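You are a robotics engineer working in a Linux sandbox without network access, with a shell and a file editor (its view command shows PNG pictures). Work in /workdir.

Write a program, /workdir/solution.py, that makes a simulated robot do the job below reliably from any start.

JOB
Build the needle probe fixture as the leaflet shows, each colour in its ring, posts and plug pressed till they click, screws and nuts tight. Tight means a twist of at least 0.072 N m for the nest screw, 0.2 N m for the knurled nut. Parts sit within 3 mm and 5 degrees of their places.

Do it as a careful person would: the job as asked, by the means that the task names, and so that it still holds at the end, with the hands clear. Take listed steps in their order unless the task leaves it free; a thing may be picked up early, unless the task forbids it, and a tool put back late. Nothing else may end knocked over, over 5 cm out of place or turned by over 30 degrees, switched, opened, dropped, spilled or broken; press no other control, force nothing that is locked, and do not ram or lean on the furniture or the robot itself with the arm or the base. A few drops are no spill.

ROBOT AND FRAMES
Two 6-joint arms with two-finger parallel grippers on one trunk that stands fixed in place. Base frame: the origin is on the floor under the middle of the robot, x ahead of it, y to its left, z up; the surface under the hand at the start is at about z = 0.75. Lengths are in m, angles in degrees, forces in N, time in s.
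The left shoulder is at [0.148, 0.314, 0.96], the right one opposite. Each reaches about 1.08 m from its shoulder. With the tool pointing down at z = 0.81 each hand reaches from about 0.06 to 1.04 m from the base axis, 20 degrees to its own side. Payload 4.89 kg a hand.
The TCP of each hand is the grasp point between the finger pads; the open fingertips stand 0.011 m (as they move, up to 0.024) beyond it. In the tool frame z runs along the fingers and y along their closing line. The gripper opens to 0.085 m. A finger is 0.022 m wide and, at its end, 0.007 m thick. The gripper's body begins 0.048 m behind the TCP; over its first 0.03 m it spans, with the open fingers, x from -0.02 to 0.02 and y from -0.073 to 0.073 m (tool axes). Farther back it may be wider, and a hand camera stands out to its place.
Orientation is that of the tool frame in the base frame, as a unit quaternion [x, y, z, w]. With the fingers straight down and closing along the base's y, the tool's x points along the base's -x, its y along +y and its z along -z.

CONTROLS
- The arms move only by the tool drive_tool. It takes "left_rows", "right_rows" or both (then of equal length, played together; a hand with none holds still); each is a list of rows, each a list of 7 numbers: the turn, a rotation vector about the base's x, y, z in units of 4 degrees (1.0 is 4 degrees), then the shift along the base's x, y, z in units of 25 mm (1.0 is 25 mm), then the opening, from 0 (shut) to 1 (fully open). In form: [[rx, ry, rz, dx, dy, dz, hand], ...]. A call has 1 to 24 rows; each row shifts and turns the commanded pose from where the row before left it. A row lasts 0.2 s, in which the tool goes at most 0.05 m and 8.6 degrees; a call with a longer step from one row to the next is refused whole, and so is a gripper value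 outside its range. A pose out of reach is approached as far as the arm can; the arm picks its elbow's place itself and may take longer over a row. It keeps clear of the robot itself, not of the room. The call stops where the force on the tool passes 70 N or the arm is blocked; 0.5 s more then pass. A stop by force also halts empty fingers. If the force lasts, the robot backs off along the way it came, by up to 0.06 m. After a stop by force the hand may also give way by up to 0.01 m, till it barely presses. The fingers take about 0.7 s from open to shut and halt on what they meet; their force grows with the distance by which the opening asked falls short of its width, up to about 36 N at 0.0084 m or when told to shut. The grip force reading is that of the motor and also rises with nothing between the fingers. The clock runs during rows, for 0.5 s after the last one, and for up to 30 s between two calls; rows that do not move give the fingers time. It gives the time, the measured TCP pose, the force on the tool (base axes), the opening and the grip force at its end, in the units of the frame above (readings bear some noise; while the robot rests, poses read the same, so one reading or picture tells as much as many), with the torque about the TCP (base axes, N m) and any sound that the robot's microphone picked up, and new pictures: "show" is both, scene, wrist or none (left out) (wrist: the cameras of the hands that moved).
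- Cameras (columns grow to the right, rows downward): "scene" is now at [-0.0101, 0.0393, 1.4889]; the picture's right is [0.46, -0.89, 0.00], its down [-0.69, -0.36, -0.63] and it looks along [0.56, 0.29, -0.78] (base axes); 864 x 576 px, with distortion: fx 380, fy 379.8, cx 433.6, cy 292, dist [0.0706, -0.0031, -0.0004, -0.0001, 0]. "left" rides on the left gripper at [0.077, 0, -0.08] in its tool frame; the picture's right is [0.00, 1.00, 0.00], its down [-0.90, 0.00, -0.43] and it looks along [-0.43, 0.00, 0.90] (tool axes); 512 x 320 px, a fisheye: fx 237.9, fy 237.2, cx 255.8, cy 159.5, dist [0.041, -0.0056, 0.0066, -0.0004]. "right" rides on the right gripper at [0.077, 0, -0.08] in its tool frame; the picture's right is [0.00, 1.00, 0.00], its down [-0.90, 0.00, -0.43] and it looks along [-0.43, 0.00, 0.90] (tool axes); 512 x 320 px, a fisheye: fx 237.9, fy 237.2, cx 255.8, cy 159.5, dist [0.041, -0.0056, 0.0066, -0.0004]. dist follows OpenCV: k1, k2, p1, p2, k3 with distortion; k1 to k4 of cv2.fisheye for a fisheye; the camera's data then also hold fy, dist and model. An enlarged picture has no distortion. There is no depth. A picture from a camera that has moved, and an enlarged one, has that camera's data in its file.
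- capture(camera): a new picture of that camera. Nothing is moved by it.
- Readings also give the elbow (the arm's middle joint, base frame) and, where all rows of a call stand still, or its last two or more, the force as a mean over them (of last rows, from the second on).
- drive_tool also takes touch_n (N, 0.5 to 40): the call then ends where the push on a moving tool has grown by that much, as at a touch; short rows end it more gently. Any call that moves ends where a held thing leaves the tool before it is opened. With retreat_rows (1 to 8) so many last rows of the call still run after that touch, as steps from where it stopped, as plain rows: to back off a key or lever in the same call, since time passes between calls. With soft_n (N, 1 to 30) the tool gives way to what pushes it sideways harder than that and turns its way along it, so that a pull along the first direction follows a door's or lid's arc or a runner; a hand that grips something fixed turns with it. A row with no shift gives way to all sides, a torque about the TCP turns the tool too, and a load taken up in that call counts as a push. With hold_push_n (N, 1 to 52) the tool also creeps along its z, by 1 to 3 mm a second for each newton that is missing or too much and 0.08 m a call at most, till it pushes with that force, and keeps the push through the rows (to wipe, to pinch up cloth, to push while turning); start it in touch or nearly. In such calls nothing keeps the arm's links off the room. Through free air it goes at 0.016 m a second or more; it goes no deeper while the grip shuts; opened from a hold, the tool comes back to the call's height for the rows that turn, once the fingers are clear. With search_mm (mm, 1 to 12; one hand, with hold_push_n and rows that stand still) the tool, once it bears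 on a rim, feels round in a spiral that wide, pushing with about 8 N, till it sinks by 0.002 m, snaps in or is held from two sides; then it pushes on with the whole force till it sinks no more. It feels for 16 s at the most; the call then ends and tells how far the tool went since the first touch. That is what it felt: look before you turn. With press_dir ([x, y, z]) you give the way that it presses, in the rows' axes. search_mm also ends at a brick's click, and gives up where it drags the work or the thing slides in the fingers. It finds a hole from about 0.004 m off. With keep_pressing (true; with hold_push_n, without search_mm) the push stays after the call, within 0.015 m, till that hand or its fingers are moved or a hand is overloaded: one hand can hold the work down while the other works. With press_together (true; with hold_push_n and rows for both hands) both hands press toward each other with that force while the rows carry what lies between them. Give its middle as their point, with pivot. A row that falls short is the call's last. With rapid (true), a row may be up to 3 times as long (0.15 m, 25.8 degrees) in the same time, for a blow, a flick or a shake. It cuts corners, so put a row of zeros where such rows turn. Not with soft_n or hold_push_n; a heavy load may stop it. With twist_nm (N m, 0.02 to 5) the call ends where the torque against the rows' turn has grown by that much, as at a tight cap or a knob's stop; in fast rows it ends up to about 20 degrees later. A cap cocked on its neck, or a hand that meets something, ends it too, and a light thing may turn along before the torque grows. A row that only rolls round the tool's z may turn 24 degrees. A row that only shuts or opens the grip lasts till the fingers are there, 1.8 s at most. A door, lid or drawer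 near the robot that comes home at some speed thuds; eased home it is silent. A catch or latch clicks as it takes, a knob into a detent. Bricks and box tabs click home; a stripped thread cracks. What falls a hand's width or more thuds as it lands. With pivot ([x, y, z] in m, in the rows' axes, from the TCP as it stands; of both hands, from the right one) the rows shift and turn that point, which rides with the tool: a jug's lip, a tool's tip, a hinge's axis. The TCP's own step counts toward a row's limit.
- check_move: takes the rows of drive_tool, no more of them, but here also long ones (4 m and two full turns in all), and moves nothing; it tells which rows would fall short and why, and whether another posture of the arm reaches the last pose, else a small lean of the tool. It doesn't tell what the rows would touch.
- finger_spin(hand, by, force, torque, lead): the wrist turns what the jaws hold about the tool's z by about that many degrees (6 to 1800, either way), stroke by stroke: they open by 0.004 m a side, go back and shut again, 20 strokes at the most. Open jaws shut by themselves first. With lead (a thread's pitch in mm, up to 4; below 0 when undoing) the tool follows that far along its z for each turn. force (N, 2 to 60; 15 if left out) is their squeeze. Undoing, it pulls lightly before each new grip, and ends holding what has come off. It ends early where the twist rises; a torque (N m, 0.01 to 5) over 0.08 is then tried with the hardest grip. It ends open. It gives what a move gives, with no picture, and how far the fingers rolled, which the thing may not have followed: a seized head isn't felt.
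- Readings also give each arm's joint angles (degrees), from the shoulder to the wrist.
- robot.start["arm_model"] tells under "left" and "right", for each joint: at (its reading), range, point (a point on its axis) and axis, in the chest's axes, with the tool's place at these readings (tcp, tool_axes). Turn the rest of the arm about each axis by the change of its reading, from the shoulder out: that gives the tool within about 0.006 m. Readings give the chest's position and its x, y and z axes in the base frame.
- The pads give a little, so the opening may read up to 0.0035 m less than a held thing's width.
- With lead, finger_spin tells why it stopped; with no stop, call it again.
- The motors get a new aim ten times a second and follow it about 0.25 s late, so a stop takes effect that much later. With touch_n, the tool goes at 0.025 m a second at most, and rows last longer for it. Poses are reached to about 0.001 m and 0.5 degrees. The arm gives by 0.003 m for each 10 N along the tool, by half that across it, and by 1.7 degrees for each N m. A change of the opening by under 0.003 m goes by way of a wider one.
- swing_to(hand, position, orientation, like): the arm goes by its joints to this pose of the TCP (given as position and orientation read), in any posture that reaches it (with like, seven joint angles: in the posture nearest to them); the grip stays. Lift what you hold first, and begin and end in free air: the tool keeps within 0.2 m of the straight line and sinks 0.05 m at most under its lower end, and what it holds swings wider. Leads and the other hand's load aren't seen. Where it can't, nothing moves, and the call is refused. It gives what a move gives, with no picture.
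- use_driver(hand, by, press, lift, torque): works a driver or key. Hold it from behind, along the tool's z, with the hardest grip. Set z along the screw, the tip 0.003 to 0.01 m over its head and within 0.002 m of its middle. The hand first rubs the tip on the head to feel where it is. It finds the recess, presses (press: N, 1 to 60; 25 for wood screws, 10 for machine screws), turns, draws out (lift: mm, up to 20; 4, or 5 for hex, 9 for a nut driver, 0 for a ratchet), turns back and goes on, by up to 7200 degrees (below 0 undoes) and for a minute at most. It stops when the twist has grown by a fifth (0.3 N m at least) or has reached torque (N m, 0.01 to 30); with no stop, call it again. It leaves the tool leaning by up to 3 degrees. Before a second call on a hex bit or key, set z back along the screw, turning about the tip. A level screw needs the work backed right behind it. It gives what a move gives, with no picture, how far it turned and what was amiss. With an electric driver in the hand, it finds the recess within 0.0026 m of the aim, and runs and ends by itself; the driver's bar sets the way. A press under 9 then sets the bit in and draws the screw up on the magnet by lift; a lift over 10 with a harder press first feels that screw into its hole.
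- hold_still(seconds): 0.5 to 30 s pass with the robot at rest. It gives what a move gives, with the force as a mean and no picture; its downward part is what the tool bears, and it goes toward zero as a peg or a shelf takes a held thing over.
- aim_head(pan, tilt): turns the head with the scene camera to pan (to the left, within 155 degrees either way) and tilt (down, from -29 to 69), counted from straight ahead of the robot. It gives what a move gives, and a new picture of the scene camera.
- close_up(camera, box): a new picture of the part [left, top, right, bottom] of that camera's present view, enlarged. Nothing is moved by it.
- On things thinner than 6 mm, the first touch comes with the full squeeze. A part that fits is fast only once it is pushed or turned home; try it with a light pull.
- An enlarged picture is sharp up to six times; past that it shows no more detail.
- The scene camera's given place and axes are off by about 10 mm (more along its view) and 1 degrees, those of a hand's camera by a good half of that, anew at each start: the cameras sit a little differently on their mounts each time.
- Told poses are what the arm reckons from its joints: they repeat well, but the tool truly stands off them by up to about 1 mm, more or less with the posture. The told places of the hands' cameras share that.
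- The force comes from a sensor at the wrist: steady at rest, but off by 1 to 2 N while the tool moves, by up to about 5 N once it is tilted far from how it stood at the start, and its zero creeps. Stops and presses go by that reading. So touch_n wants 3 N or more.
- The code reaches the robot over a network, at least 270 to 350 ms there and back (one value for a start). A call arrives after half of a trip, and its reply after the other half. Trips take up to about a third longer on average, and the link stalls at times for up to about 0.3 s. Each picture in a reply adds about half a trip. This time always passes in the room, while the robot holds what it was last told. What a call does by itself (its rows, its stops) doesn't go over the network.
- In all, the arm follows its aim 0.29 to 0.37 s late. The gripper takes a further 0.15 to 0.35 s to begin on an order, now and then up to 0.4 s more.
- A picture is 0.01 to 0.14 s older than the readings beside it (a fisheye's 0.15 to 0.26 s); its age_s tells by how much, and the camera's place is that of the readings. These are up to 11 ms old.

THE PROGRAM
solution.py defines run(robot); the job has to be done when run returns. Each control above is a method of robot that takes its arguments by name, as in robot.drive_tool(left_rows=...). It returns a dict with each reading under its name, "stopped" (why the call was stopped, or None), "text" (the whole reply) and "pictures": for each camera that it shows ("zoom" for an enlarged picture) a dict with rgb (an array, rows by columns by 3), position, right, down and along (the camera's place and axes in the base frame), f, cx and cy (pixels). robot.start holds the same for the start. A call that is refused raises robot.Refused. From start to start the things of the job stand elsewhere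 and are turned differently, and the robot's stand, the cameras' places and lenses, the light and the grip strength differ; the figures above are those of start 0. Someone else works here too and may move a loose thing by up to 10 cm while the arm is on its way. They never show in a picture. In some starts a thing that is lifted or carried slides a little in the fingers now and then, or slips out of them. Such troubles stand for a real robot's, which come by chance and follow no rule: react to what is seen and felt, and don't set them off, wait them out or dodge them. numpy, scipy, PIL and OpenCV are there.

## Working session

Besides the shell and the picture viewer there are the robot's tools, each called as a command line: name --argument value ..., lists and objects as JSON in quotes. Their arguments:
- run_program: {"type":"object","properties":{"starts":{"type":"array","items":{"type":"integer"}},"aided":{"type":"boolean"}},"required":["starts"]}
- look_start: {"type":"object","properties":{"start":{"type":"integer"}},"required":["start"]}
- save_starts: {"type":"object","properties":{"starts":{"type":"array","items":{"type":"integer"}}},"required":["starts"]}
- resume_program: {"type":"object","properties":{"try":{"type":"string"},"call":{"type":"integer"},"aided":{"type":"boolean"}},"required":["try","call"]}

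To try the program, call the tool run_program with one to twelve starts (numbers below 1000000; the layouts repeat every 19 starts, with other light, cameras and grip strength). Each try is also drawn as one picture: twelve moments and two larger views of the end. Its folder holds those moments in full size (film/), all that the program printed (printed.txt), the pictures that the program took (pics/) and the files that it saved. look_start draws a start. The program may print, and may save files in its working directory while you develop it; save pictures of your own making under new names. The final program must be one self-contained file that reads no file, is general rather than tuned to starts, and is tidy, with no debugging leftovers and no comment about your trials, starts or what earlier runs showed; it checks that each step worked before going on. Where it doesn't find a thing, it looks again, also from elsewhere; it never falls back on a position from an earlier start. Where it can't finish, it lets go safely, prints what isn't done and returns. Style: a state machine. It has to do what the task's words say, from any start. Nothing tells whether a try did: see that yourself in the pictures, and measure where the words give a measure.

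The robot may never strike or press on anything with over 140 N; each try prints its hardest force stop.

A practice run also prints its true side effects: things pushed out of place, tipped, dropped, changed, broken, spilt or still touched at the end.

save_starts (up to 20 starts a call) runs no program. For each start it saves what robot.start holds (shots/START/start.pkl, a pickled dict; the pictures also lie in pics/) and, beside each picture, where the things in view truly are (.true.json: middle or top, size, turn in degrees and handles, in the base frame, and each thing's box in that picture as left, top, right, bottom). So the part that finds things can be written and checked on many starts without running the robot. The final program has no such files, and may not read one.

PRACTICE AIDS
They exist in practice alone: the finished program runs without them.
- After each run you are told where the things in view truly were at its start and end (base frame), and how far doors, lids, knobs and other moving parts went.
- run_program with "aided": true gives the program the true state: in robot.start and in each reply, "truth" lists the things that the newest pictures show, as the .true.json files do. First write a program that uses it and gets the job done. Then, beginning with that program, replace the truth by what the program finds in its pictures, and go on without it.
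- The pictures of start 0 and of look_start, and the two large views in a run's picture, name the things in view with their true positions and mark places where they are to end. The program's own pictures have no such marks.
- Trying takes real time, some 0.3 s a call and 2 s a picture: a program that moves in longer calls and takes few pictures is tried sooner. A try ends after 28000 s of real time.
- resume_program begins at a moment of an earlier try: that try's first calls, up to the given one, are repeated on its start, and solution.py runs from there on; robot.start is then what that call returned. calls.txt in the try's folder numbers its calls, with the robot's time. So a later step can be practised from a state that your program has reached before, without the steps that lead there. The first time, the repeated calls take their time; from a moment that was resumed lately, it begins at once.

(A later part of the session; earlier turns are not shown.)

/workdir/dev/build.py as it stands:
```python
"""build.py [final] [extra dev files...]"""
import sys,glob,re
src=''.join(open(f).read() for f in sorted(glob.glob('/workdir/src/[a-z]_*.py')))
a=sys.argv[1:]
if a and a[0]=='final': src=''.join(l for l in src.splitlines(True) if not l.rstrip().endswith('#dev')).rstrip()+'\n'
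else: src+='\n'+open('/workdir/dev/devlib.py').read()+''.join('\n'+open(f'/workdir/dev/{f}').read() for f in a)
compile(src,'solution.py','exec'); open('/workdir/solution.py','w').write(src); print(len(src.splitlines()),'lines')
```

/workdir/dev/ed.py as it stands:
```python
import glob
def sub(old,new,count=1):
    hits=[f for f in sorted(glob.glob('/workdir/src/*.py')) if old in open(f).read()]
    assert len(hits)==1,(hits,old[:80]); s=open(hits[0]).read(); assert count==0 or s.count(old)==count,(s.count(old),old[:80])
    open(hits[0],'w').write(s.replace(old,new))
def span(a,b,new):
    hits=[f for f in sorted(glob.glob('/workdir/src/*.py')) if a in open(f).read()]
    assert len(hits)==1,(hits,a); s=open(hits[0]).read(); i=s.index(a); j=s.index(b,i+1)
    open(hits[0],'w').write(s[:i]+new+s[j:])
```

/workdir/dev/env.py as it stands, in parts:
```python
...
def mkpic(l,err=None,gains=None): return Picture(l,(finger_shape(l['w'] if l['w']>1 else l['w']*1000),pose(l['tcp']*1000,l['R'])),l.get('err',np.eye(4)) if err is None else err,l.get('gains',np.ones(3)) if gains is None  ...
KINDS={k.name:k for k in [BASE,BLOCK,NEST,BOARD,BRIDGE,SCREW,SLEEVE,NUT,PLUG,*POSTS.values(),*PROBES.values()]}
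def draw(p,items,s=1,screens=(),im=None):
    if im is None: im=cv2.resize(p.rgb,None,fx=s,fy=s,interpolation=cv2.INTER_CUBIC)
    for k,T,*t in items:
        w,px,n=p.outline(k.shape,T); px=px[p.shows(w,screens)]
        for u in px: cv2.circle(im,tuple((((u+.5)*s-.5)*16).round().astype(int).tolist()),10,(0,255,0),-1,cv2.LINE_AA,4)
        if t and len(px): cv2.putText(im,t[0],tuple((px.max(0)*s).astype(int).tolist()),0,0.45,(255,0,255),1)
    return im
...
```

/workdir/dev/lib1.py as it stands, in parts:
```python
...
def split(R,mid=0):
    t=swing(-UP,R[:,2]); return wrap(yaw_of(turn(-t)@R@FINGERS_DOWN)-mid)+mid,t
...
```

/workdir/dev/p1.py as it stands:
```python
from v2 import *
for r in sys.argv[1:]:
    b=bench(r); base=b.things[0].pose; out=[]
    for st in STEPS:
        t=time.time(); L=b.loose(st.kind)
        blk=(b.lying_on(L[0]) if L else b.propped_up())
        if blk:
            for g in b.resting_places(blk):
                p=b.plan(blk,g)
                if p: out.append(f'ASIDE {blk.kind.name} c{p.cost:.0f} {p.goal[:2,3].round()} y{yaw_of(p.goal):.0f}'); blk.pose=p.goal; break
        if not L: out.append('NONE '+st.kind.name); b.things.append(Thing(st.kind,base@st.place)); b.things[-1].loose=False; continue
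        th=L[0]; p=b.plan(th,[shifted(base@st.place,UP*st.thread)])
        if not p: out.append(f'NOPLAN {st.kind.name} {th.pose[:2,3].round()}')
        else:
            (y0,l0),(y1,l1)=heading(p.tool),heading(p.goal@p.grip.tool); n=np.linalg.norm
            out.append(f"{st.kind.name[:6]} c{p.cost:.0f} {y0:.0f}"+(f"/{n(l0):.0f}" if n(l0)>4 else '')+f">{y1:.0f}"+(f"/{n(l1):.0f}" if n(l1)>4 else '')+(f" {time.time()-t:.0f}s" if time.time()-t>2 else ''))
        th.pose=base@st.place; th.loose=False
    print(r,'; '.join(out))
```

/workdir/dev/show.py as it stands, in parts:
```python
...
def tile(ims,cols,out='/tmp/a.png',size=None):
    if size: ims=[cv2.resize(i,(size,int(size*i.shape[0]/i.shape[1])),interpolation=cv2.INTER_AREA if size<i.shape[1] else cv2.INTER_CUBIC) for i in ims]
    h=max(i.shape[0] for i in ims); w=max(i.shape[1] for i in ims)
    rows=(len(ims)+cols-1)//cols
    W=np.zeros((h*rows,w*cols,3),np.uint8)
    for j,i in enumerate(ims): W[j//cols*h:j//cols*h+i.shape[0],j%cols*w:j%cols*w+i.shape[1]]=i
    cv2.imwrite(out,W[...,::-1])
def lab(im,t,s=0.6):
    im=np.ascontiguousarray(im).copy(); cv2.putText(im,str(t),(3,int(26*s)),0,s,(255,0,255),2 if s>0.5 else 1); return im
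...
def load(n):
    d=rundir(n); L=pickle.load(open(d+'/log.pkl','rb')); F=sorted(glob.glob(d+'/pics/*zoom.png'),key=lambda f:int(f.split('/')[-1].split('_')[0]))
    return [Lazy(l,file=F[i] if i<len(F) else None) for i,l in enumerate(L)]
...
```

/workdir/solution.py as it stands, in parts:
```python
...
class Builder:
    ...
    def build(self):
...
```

run_program --starts '[0,1,13,18]' --aided true

```text
start 0: the program ran to its end; ended at 798 s after 309 calls; force stops 0; side effects: none; picture: runs/012_start0/film.png
truly, at the start (base frame, m): board nest middle [0.638, 0.542, 0.756], turned -82.0 degrees; target board middle [0.82, 0.54, 0.758], turned -95.0 degrees; probe bridge middle [0.45, 0.455, 0.756], turned 24.0 degrees; red needle probe middle [0.587, 0.154, 0.783], turned -81.0 degrees; yellow needle probe middle [0.551, 0.112, 0.783], turned -81.0 degrees; green needle probe middle [0.598, 0.083, 0.783], turned -81.0 degrees; white needle probe middle [0.54, 0.183, 0.783], turned -81.0 degrees; black needle probe middle [0.557, 0.077, 0.783], turned -81.0 degrees; green needle probe middle [0.581, 0.19, 0.783], turned -81.0 degrees; red needle probe middle [0.546, 0.148, 0.783], turned -81.0 degrees; yellow needle probe middle [0.593, 0.119, 0.783], turned -81.0 degrees; spacer sleeve middle [0.569, 0.269, 0.765], turned 104.0 degrees; spacer sleeve middle [0.457, 0.565, 0.765], turned 163.0 degrees; knurled nut middle [0.489, 0.28, 0.757], turned 3.0 degrees; knurled nut middle [0.783, 0.001, 0.757], turned 26.0 degrees; red binding post middle [0.728, 0.03, 0.765], turned 149.0 degrees
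truly, at the end (base frame, m): board nest middle [0.68, 0.35, 0.769], turned -91.0 degrees; target board middle [0.82, 0.54, 0.758], turned -95.0 degrees; probe bridge middle [0.45, 0.455, 0.756], turned 24.0 degrees; red needle probe middle [0.587, 0.154, 0.783], turned -81.0 degrees; yellow needle probe middle [0.551, 0.112, 0.783], turned -81.0 degrees; green needle probe middle [0.598, 0.083, 0.783], turned -81.0 degrees; white needle probe middle [0.54, 0.183, 0.783], turned -81.0 degrees; black needle probe middle [0.557, 0.077, 0.783], turned -81.0 degrees; green needle probe middle [0.581, 0.19, 0.783], turned -81.0 degrees; red needle probe middle [0.546, 0.148, 0.783], turned -81.0 degrees; yellow needle probe middle [0.593, 0.119, 0.783], turned -81.0 degrees; spacer sleeve middle [0.569, 0.269, 0.765], turned 104.0 degrees; spacer sleeve middle [0.457, 0.565, 0.765], turned 163.0 degrees; nest screw middle [0.679, 0.406, 0.767], turned 119.0 degrees; knurled nut middle [0.489, 0.28, 0.757], turned 3.0 degrees; knurled nut middle [0.783, 0.001, 0.757], turned 26.0 degrees
Not done: screw, screw, board, sleeve, sleeve, bridge, nut, nut, black probe, green probe, red probe, yellow probe, red probe, yellow probe, green probe, white probe, plug, black post, red post
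74 cal [ 5.2  0.4 -9.4 -0.3 -0.3  0.4] [680.5 349.4 750. ] -90.10 0.09
74 stock 22
128   in hand nest 0.52 [ 4.4 -0.3  1.3 -0.   0.3  0.2]
136   seat nest 6.11
146   seat nest 6.61
156   seat nest 6.63
166   seat nest 6.64
176   seat nest 6.21
186   seat nest 5.00
188 put back nest
791 screw 69 False
sim 798 real 1032 cpu 62

start 1: the program ran to its end; ended at 581 s after 273 calls; force stops 0; side effects: none; picture: runs/012_start1/film.png
truly, at the start (base frame, m): board nest middle [0.601, 0.415, 0.756], turned -34.0 degrees; target board middle [0.612, 0.632, 0.758], turned 90.0 degrees; probe bridge middle [0.724, 0.594, 0.763], turned -85.0 degrees; red needle probe middle [0.746, 0.163, 0.783], turned -107.0 degrees; yellow needle probe middle [0.695, 0.141, 0.783], turned -107.0 degrees; green needle probe middle [0.724, 0.094, 0.783], turned -107.0 degrees; white needle probe middle [0.716, 0.209, 0.783], turned -107.0 degrees; black needle probe middle [0.684, 0.106, 0.783], turned -107.0 degrees; green needle probe middle [0.756, 0.197, 0.783], turned -107.0 degrees; red needle probe middle [0.706, 0.175, 0.783], turned -107.0 degrees; yellow needle probe middle [0.735, 0.128, 0.783], turned -107.0 degrees; spacer sleeve middle [0.655, 0.512, 0.765], turned 171.0 degrees; spacer sleeve middle [0.871, 0.502, 0.765], turned 17.0 degrees; nest screw middle [0.624, 0.066, 0.758], turned 130.0 degrees; nest screw middle [0.859, 0.203, 0.758], turned 7.0 degrees; knurled nut middle [0.708, 0.002, 0.757], turned -75.0 degrees
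truly, at the end (base frame, m): board nest middle [0.78, 0.349, 0.769], turned -91.0 degrees; target board middle [0.612, 0.632, 0.758], turned 90.0 degrees; probe bridge middle [0.724, 0.594, 0.763], turned -85.0 degrees; red needle probe middle [0.746, 0.163, 0.783], turned -107.0 degrees; yellow needle probe middle [0.695, 0.141, 0.783], turned -107.0 degrees; green needle probe middle [0.724, 0.094, 0.783], turned -107.0 degrees; white needle probe middle [0.716, 0.209, 0.783], turned -107.0 degrees; black needle probe middle [0.684, 0.106, 0.783], turned -107.0 degrees; green needle probe middle [0.756, 0.197, 0.783], turned -107.0 degrees; red needle probe middle [0.706, 0.175, 0.783], turned -107.0 degrees; yellow needle probe middle [0.735, 0.128, 0.783], turned -107.0 degrees; spacer sleeve middle [0.655, 0.512, 0.765], turned 171.0 degrees; spacer sleeve middle [0.871, 0.502, 0.765], turned 17.0 degrees; nest screw middle [0.78, 0.406, 0.767], turned 161.0 degrees; knurled nut middle [0.708, 0.002, 0.757], turned -75.0 degrees; knurled nut middle [0.62, 0.277, 0.757], turned -172.0 degrees
Not done: screw, screw, board, sleeve, sleeve, bridge, nut, nut, black probe, green probe, red probe, yellow probe, red probe, yellow probe, green probe, white probe, plug, black post, red post
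69 cal [ 0.8  1.4  0.4 -0.5  0.6  0. ] [780.2 350.4 749.7] -89.99 0.11
69 stock 22
575 screw 69 False
sim 581 real 803 cpu 50

start 13: the program ran to its end; ended at 711 s after 311 calls; force stops 0; side effects: none; picture: runs/012_start13/film.png
truly, at the start (base frame, m): board nest middle [0.498, 0.492, 0.756], turned 171.0 degrees; target board middle [0.538, 0.779, 0.765], turned 167.0 degrees; probe bridge middle [0.518, 0.485, 0.769], turned 99.0 degrees; red needle probe middle [0.631, 0.127, 0.783], turned -69.0 degrees; yellow needle probe middle [0.605, 0.078, 0.783], turned -69.0 degrees; green needle probe middle [0.657, 0.06, 0.783], turned -69.0 degrees; white needle probe middle [0.579, 0.146, 0.783], turned -69.0 degrees; black needle probe middle [0.617, 0.045, 0.783], turned -69.0 degrees; green needle probe middle [0.618, 0.161, 0.783], turned -69.0 degrees; red needle probe middle [0.592, 0.112, 0.783], turned -69.0 degrees; yellow needle probe middle [0.644, 0.093, 0.783], turned -69.0 degrees; spacer sleeve middle [0.802, 0.572, 0.765], turned -119.0 degrees; spacer sleeve middle [0.593, 0.542, 0.765], turned -27.0 degrees; knurled nut middle [0.888, 0.0, 0.757], turned 80.0 degrees; knurled nut middle [0.516, 0.305, 0.757], turned -32.0 degrees; red binding post middle [0.791, 0.354, 0.765], turned -148.0 degrees
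truly, at the end (base frame, m): board nest middle [0.679, 0.35, 0.769], turned 90.0 degrees; target board middle [0.444, 0.668, 0.758], turned 90.0 degrees; probe bridge middle [0.813, 0.764, 0.756], turned -180.0 degrees; red needle probe middle [0.631, 0.127, 0.783], turned -69.0 degrees; yellow needle probe middle [0.605, 0.078, 0.783], turned -69.0 degrees; green needle probe middle [0.657, 0.06, 0.783], turned -69.0 degrees; white needle probe middle [0.579, 0.146, 0.783], turned -69.0 degrees; black needle probe middle [0.617, 0.045, 0.783], turned -69.0 degrees; green needle probe middle [0.618, 0.161, 0.783], turned -69.0 degrees; red needle probe middle [0.592, 0.112, 0.783], turned -69.0 degrees; yellow needle probe middle [0.644, 0.093, 0.783], turned -69.0 degrees; spacer sleeve middle [0.802, 0.572, 0.765], turned -119.0 degrees; spacer sleeve middle [0.593, 0.542, 0.765], turned -27.0 degrees; nest screw middle [0.679, 0.406, 0.767], turned 53.0 degrees; knurled nut middle [0.888, 0.0, 0.757], turned 80.0 degrees; knurled nut middle [0.516, 0.305, 0.757], turned -32.0 degrees
Not done: screw, screw, board, sleeve, sleeve, bridge, nut, nut, black probe, green probe, red probe, yellow probe, red probe, yellow probe, green probe, white probe, plug, black post, red post
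71 cal [-2.2  1.1  0.4  0.2  0.1  0.1] [680.2 349.5 749.6] -89.95 0.12
71 stock 21
705 screw 69 False
sim 711 real 863 cpu 60

start 18: the program ran to its end; ended at 678 s after 273 calls; force stops 0; side effects: none; picture: runs/012_start18/film.png
truly, at the start (base frame, m): board nest middle [0.464, 0.456, 0.756], turned -38.0 degrees; target board middle [0.446, 0.582, 0.758], turned -21.0 degrees; probe bridge middle [0.797, 0.657, 0.764], turned 163.0 degrees; red needle probe middle [0.653, 0.17, 0.783], turned -89.0 degrees; yellow needle probe middle [0.612, 0.133, 0.783], turned -89.0 degrees; green needle probe middle [0.654, 0.098, 0.783], turned -89.0 degrees; white needle probe middle [0.61, 0.205, 0.783], turned -89.0 degrees; black needle probe middle [0.612, 0.097, 0.783], turned -89.0 degrees; green needle probe middle [0.652, 0.206, 0.783], turned -89.0 degrees; red needle probe middle [0.611, 0.169, 0.783], turned -89.0 degrees; yellow needle probe middle [0.654, 0.134, 0.783], turned -89.0 degrees; spacer sleeve middle [0.837, 0.361, 0.765], turned -25.0 degrees; spacer sleeve middle [0.712, 0.794, 0.765], turned 23.0 degrees; knurled nut middle [0.595, -0.028, 0.757], turned 180.0 degrees; knurled nut middle [0.489, 0.016, 0.757], turned 12.0 degrees; red binding post middle [0.711, -0.002, 0.765], turned 65.0 degrees
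truly, at the end (base frame, m): board nest middle [0.68, 0.349, 0.769], turned 89.0 degrees; target board middle [0.446, 0.582, 0.758], turned -21.0 degrees; probe bridge middle [0.797, 0.657, 0.764], turned 163.0 degrees; red needle probe middle [0.653, 0.17, 0.783], turned -89.0 degrees; yellow needle probe middle [0.612, 0.133, 0.783], turned -89.0 degrees; green needle probe middle [0.654, 0.098, 0.783], turned -89.0 degrees; white needle probe middle [0.61, 0.205, 0.783], turned -89.0 degrees; black needle probe middle [0.612, 0.097, 0.783], turned -89.0 degrees; green needle probe middle [0.652, 0.206, 0.783], turned -89.0 degrees; red needle probe middle [0.611, 0.169, 0.783], turned -89.0 degrees; yellow needle probe middle [0.654, 0.134, 0.783], turned -89.0 degrees; spacer sleeve middle [0.837, 0.361, 0.765], turned -25.0 degrees; spacer sleeve middle [0.712, 0.794, 0.765], turned 23.0 degrees; nest screw middle [0.679, 0.406, 0.767], turned -150.0 degrees; knurled nut middle [0.595, -0.028, 0.757], turned 180.0 degrees; knurled nut middle [0.489, 0.016, 0.757], turned 12.0 degrees
Not done: screw, screw, board, sleeve, sleeve, bridge, nut, nut, black probe, green probe, red probe, yellow probe, red probe, yellow probe, green probe, white probe, plug, black post, red post
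71 cal [-3.8  5.3 -9.  -0.3 -0.   0.1] [679.3 349.  749.1] -90.12 0.17
71 stock 22
671 screw 69 False
sim 678 real 904 cpu 49
```

```bash
cd /workdir
for s in 0 1 13 18; do grep -h " stroke " runs/012_start$s/trace.txt | awk '{printf "%s%s ", $5, ($4>0?"*":"")}'; echo; done; grep -A22 "stroke 50" runs/012_start1/trace.txt | cut -c1-200
```

```text
-0.09 -0.07 -0.07 -0.07 -0.07 -0.08 -0.06 -0.07 -0.07 -0.06 -0.07 -0.08 -0.05 -0.06 -0.05 -0.08 -0.04 -0.06 -0.07 -0.07 -0.08 -0.05 -0.03 -0.06 -0.05 -0.07 -0.08 -0.04 -0.05 -0.06 -0.07 -0.06 0.01 0.02 0.03 0.01 0.00 0.00 -0.03 -0.01 -0.03 -0.05 -0.04 -0.06 -0.02 -0.07 -0.03 -0.06 -0.04 -0.08 -0.06 -0.05 -0.09 -0.08 -0.06 -0.12 -0.14 -0.07 -0.09 -0.09 -0.09 -0.09 -0.04 -0.07 -0.07 -0.10 -0.07 -0.07 -0.07 -0.08 
-0.01 0.02 0.01 0.04 0.03 0.00 0.03 0.03 0.02 0.02 0.05 0.02 0.02 0.01 -0.01 0.02 0.03 -0.03 -0.02 0.04 0.03 0.01 0.01 0.01 0.03 0.01 0.02 0.02 0.02 0.01 0.01 0.03 0.06 -0.04 -0.01 -0.06 -0.07 -0.06 -0.05 -0.03 -0.05 -0.06 -0.07 -0.10 -0.04 -0.04 -0.01 -0.07 -0.04 -0.06 -0.05 -0.01 -0.05 -0.04 -0.06 -0.05 -0.08 -0.06 -0.11 -0.09 -0.04 -0.06 -0.07 -0.08 -0.04 -0.07 -0.05 -0.07 0.00 -0.04 
0.07 0.10 0.06 0.09 0.07 0.07 0.06 0.06 0.05 0.05 0.06 0.05 0.08 0.05 0.08 0.07 0.06 0.06 -0.01 0.05 0.06 0.05 0.08 0.08 0.06 0.09 0.05 0.07 0.07 0.06 0.06 0.05 0.10 -0.06 -0.03 0.00 -0.02 -0.02 0.07 0.11 -0.05 -0.03 0.03 -0.01 -0.01 -0.02 -0.01 0.01 0.00 0.00 -0.03 0.01 0.01 0.01 -0.01 -0.03 0.00 -0.02 -0.05 0.01 0.00 -0.01 0.00 -0.02 -0.02 0.03 0.00 0.01 0.00 -0.07 
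0.01 0.01 -0.02 -0.01 -0.03 -0.04 -0.03 -0.01 -0.01 -0.01 0.00 -0.02 -0.02 -0.02 0.00 -0.01 -0.02 0.00 -0.01 -0.01 -0.01 -0.01 -0.02 0.00 -0.01 -0.01 -0.01 0.00 -0.01 -0.01 -0.02 -0.01 -0.02 0.04 0.03 0.07 0.03 0.02 0.03 -0.04 0.02 0.03 0.05 0.02 0.00 0.02 0.03 0.02 0.02 -0.03 -0.02 0.01 -0.03 -0.03 0.00 -0.02 -0.01 -0.01 -0.01 -0.02 -0.04 0.00 -0.01 -0.03 0.01 0.00 -0.01 -0.04 0.00 0.00 
475   stroke 50 0 -0.05
477      . [779.6 407.8 797.3] y112 l15 w11.6 g0.2 F[0.6, -0.2, -0.6] M[0.04, 0.13, 0.0] 
478      . [778.8 407.4 797.2] y112 l15 w8.7 g42.2 F[-1.7, -1.4, -0.6] M[0.08, 0.22, -0.03] 
480      . [779.1 407.6 797.2] y99 l15 w8.7 g41.7 F[-0.5, -1.8, 0.0] M[0.11, 0.23, -0.01] stopped in row 4 (left hand): the torque grew by the amount asked; the commanded pose is now the measured one
480   stroke 51 0 -0.01
482      . [779.8 407.6 797.1] y112 l15 w11.6 g0.1 F[0.6, -0.6, -0.7] M[0.12, 0.13, 0.01] 
483      . [778.9 407.1 797.2] y112 l15 w8.7 g41.8 F[-2.4, -1.0, -0.2] M[0.03, 0.16, -0.01] 
485      . [779.2 406.8 797.2] y101 l15 w8.7 g41.9 F[0.5, -1.5, 0.1] M[0.07, 0.23, -0.05] stopped in row 4 (left hand): the torque grew by the amount asked; the commanded pose is now the measured one
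485   stroke 52 0 -0.05
487      . [779.6 407.9 797.6] y112 l15 w11.6 g0.2 F[0.5, -1.1, -1.1] M[0.19, 0.13, -0.01] 
488      . [778.7 407.6 797.2] y112 l15 w8.7 g41.7 F[-2.7, -1.2, -0.6] M[0.07, 0.15, -0.02] 
490      . [779.  408.  797.1] y98 l15 w8.7 g41.5 F[2.9, 0.1, -0.9] M[0.13, 0.17, -0.04] stopped in row 3 (left hand): the torque grew by the amount asked; the commanded pose is now the measured one
490   stroke 53 0 -0.04
492      . [779.2 407.8 797.3] y112 l15 w11.6 g0.0 F[1.0, -0.3, -0.7] M[0.06, 0.19, -0.01] 
493      . [778.6 407.7 797.2] y112 l15 w8.7 g41.8 F[-1.9, -0.7, -0.7] M[0.0, 0.19, -0.03] 
495      . [779.1 407.5 797.1] y98 l15 w8.7 g41.8 F[0.3, -1.9, 0.3] M[0.07, 0.16, -0.06] stopped in row 3 (left hand): the torque grew by the amount asked; the commanded pose is now the measured one
495   stroke 54 0 -0.06
497      . [779.7 408.6 797.4] y112 l15 w11.6 g0.1 F[0.8, -0.7, -1.4] M[0.14, 0.18, 0.0] 
498      . [778.6 407.9 797.4] y112 l15 w8.7 g41.6 F[-3.3, -0.9, -0.5] M[0.0, 0.14, -0.04] 
500      . [779.  407.9 797.3] y98 l15 w8.7 g41.3 F[-0.4, -0.2, 0.1] M[-0.02, 0.14, -0.05] stopped in row 4 (left hand): the torque grew by the amount asked; the commanded pose is now the measured one
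500   stroke 55 0 -0.05
502      . [780.  407.9 797.1] y112 l15 w11.6 g0.3 F[0.2, -0.3, 0.3] M[0.0, 0.2, 0.0] 
503      . [778.8 407.5 797. ] y112 l15 w8.7 g42.3 F[-4.1, -2.1, 3.5] M[-0.13, 0.37, 0.02] 
```

```bash
cd /workdir; for s in 0 13; do grep -v -e " \. \[" -e stroke -e " pic " runs/012_start$s/trace.txt | sed -n '15,200p' | cut -c1-170 | head -64; echo; done
```

```text
74 stock 22
74 CHOOSE 0 nest
74 APPROACH 0 nest
74   plan 7.12 aside False tool [637.3 541.  775.8] -81.83 [-0.6  5.4  0. ] goal 89.90 [ 0. -0.  0.]
108   seen 0.88 [ 3.9  0.7 -1.1  0.4 -5.3 -0. ]
108 GRASP 0 nest
123 PLACE 0 nest
128     steady 0.47 slid 0.52 [ 4.4 -0.3  1.3 -0.   0.3  0.2]
128   in hand nest 0.52 [ 4.4 -0.3  1.3 -0.   0.3  0.2]
136   seat nest 6.11
139     steady 0.47 slid 0.47 [-3.5  0.  -0.4  0.1  0.2 -0.1]
139   in hand nest 0.47 [-0.1  0.1 -0.4 -0.   0.2 -0.1]
146   seat nest 6.61
148     steady 0.49 slid 0.49 [-0.1 -0.3  0.5  0.   0.  -0. ]
148   in hand nest 0.49 [-0.1 -0.3  0.4 -0.1  0.  -0. ]
156   seat nest 6.63
159     steady 0.49 slid 0.49 [ 0.5  0.4 -0.1  0.2  0.1 -0. ]
159   in hand nest 0.49 [ 0.5  0.4 -0.1  0.1  0.1  0. ]
166   seat nest 6.64
168     steady 0.50 slid 0.50 [-0.2 -0.3  0.3 -0.2 -0.   0. ]
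168   in hand nest 0.50 [-0.2 -0.3  0.2 -0.1 -0.1  0. ]
176   seat nest 6.21
178     steady 0.49 slid 0.49 [ 0.   0.1 -0.1 -0.1 -0.  -0. ]
178   in hand nest 0.49 [ 0.   0.1 -0.1 -0.  -0.  -0. ]
186   seat nest 5.00
188 PUT_BACK 0 nest
188 put back nest
205 CHOOSE 0 nest
205 APPROACH 0 nest
205   plan 8.37 aside False tool [634.4 573.2 774.7] 98.11 [-0.2  0.1  0. ] goal 89.90 [ 0. -0.  0.]
212   seen 0.91 [-0.1 -0.2 -0.2  0.2 -0.1  0.1]
212 GRASP 0 nest
227 PLACE 0 nest
230     steady 0.73 slid 0.73 [ 0.2 -0.4  0.3  0.1  0.2 -0.3]
230   in hand nest 0.73 [ 0.2 -0.4  0.2  0.1  0.2 -0.3]
238   seat nest 0.39
242 CHECK 0 nest
244   check nest 0.86 [ 0.1 -0.2  0.   0.1  0.2 -0.4]
244 CHOOSE 0 nest
244 APPROACH 1 screw
244   plan 8.26 aside False tool [670.6  55.1 788. ] 0.00 [  0. -15.   0.] goal 89.90 [15. -0.  0.]
249   seen 0.70 [-0.2  0.2  0.   0.   0.   0. ]
249 GRASP 1 screw
264 PLACE 1 screw
268     steady 0.67 slid 0.71 [ 1.1  0.4 -1.3 -0.5 -1.4  0.1]
268   in hand screw 0.67 [ 0.5  0.3  0.  -0.2 -0.4  0.1]
276   seat screw 0.33
281 CHECK 1 screw
283   check screw 0.63 [-0.4  0.   3.8  0.  -0.2 -0. ]
283 TURN_SCREW 1 screw
791 screw 69 False

71 stock 21
71 CHOOSE 0 nest
71 APPROACH 0 nest
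71   plan 4.92 aside True tool [524.9 445.6 784.4] -80.57 [-0.   0.4  0. ] goal -0.00 [ 0. -0.  0.]
104   seen 0.87 [-0.3  0.1  0.1  0.2 -0.4 -0. ]
104 GRASP 0 nest
119 PLACE 0 nest
123     steady 0.68 slid 0.69 [ 0.3 -0.2  0.1 -0.3 -0.5  0.1]
123   in hand bridge 0.68 [ 0.3 -0.2  0.1 -0.2 -0.5  0.1]
132   seat bridge -0.12
135 CHOOSE 0 nest
135 APPROACH 0 nest
135   plan 0.75 aside True tool [534.  779.1 786.4] -12.99 [-1.8 -8.9  0. ] goal -0.00 [ 0. -0.  0.]
138   seen 0.81 [ 0.6  0.2 -1.3 -0.3 -0.5 -0.1]
138   plan 1.80 aside True tool [534.4 779.4 785. ] 76.94 [-2.1 -9.4  0. ] goal -0.00 [ 0. -0.  0.]
144   seen 0.83 [0.  0.1 0.3 0.3 0.3 0. ]
144 GRASP 0 nest
157 PLACE 0 nest
161     steady 0.61 slid 0.61 [ 0.3 -0.3 -0.3  0.  -0.2 -0.4]
161   in hand board 0.61 [ 0.3 -0.3 -0.3  0.  -0.2 -0.3]
170   seat board 0.42
174 CHOOSE 0 nest
174 SEARCH 0 nest
178   disc nest [(0.35, [703.0, 311.0, 755.0], 3, False), (0.32, [634.0, 318.0, 778.0], 6, True), (0.29, [674.0, 285.0, 776.0], 2, True), (0.3, [700.0, 386.0, 759.0], 4, 
185   disc nest [(0.42, [673.0, 421.0, 752.0], 16, np.False_), (0.15, [710.0, 442.0, 755.0], 6, False), (0.0, [673.0, 429.0, 745.0], 1, False), (0.0, [706.0, 392.0, 749.0
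195   disc nest [(0.34, [688.0, 289.0, 766.0], 4, True), (0.26, [688.0, 287.0, 765.0], 10, True), (0.27, [701.0, 320.0, 767.0], 2, True), (0.0, [708.0, 258.0, 744.0], 8, 
206   disc nest [(0.6, [499.0, 491.0, 751.0], 0, True), (0.49, [677.0, 277.0, 767.0], 10, True), (0.39, [496.0, 493.0, 739.0], 7, np.False_), (0.35, [707.0, 311.0, 758.0]
206 CHOOSE 0 nest
206 APPROACH 0 nest
206   plan 4.14 aside False tool [498.7 490.5 775.2] -9.21 [ 0.2 -0.4  0. ] goal -89.95 [ 0. -0.  0.]
214   seen 0.90 [-0.7  0.5 -1.  -0.3  0.3  0.2]
214 GRASP 0 nest
229 PLACE 0 nest
232     steady 0.81 slid 0.80 [-0.2 -0.2  1.  -0.  -0.4 -0.1]
232   in hand nest 0.81 [-0.2 -0.2  0.9  0.  -0.3 -0.2]
240   seat nest 0.50
244 CHECK 0 nest
245   check nest 0.81 [ 0.4 -0.6  0.3 -0.3  0.1 -0. ]
245 CHOOSE 0 nest
245 APPROACH 1 screw
245   plan 8.26 aside False tool [708.3 -41.3 787.6] -0.00 [ -0. -15.   0.] goal 90.05 [15.  0. -0.]
250   seen 0.67 [ 0.   0.3  0.   0.   0.  -0. ]
250 GRASP 1 screw
264 PLACE 1 screw
268     steady 0.63 slid 0.69 [ 0.9 -0.  -1.6 -0.3 -1.8  0.1]
268   in hand screw 0.69 [ 0.9 -0.  -1.6 -0.3 -1.8  0.1]
276   seat screw 0.84
280 CHECK 1 screw
282   check screw 0.71 [-0.1 -0.1  3.9  0.1 -0.   0. ]
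282 TURN_SCREW 1 screw
705 screw 69 False
```

```bash
cd /workdir; grep -A22 "^249 GRASP" runs/012_start0/trace.txt | cut -c1-150;  for s in 0 1 13 18; do grep -h -B1 " stroke " runs/012_start$s/trace.txt | grep " \. \[" | awk '{printf "%s", ($0 ~ /torque/ ? "T" : ($0 ~ /stopped/ ? "S":"."))}'; echo; done
cat > dev/see.py <<'E'
"""see.py RUN SELECTOR cols size : draws fitted poses. SELECTOR = python expr over i,l,tag"""
from env import *
def sel(r,expr): return [(i,l) for i,l in enumerate(load(r)) if l['file'] and eval(expr,dict(i=i,l=l,tag=l['tag'],q=l.get('q',9)))]
def render(r,i,l,size):
    p=mkpic(l); s=size/512; im=cv2.resize(p.rgb,(size,size),interpolation=cv2.INTER_AREA if s<1 else cv2.INTER_CUBIC)
    if 'pose' in l: im=draw(p,[(KINDS[l['kind']],l['pose'])],s,im=im)
    return lab(im,f"{r} {i} {l['tag'][:3]} {l.get('q',0):.2f}",.5)
if __name__=='__main__':
    tile([render(r,i,l,int(sys.argv[4])) for r in sys.argv[1].split(',') for i,l in sel(r,sys.argv[2])],int(sys.argv[3]))
E
cd dev; python3 see.py 12_0,12_18 "'pose' in l and not 14<=i<=18 or l['t']<100 and 'pose' in l" 4 400
```

```text
249 GRASP 1 screw
252      . [670.7  55.6 869. ] y-0 l15 w85.2 g0.1 F[-0.7, -0.3, 0.1] M[0.07, -0.1, -0.01] 
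254      . [670.7  55.6 868.9] y-0 l15 w22.4 g0.0 F[-0.7, -0.5, 0.3] M[0.09, -0.09, 0.0] 
259      . [670.9  55.2 788.3] y-0 l15 w22.4 g0.0 F[-0.5, -0.5, 0.2] M[0.09, -0.09, 0.01] 
261      . [670.9  55.2 788.3] y-0 l15 w8.8 g35.9 F[-0.7, -0.3, 0.4] M[0.06, -0.11, 0.01] 
264      . [670.4  55.4 879.5] y-0 l15 w8.8 g35.7 F[-0.5, -0.3, -0.1] M[0.06, -0.09, -0.02] 
264 PLACE 1 screw
268      . [680.7 406.6 880.3] y90 l15 w8.8 g35.7 F[-1.4, -0.3, 0.4] M[0.06, -0.2, -0.09] 
268    pic 23 PLACE screw
268     steady 0.67 slid 0.71 [ 1.1  0.4 -1.3 -0.5 -1.4  0.1]
268   in hand screw 0.67 [ 0.5  0.3  0.  -0.2 -0.4  0.1]
271      . [680.  407.8 880.2] y90 l15 w8.8 g35.5 F[-0.9, -0.1, 0.3] M[0.02, -0.11, -0.06] 
276      . [679.9 408.5 800.4] y90 l15 w8.8 g36.1 F[-0.8, 0.2, 1.2] M[0.0, -0.11, -0.07] stopped in row 18 (left hand): the force on the tool changed 
276   seat screw 0.33
279      . [679.9 408.6 800.4] y90 l15 w13.6 g0.1 F[-0.9, -0.2, 0.6] M[0.05, -0.12, -0.07] 
281      . [680.2 408.1 868.9] y90 l15 w13.6 g0.2 F[-1.2, 0.3, 0.1] M[-0.01, -0.16, -0.09] 
281 CHECK 1 screw
283      . [680.2 408.1 869. ] y90 l15 w85.2 g0.1 F[-0.9, -0.1, 0.1] M[0.05, -0.13, -0.08] 
283    pic 24 CHECK screw
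283   check screw 0.63 [-0.4  0.   3.8  0.  -0.2 -0. ]
283 TURN_SCREW 1 screw
285      . [680.  407.8 868.3] y112 l15 w11.6 g0.0 F[-1.2, -0.2, 0.1] M[0.06, -0.16, -0.1] 
290      . [680.2 408.  799.7] y112 l15 w11.6 g0.1 F[-1.0, 0.0, 0.4] M[0.02, -0.14, -0.06] 
......................................................................
.................................TTTTTTTTTTTTTTTTTTTTTTTTTTTTTTTTTTTTT
..................T............T.TTTTT..TTTTTTTTTTTTTTTTTTTTTTTTTTTTTT
.......................................T..............................
```

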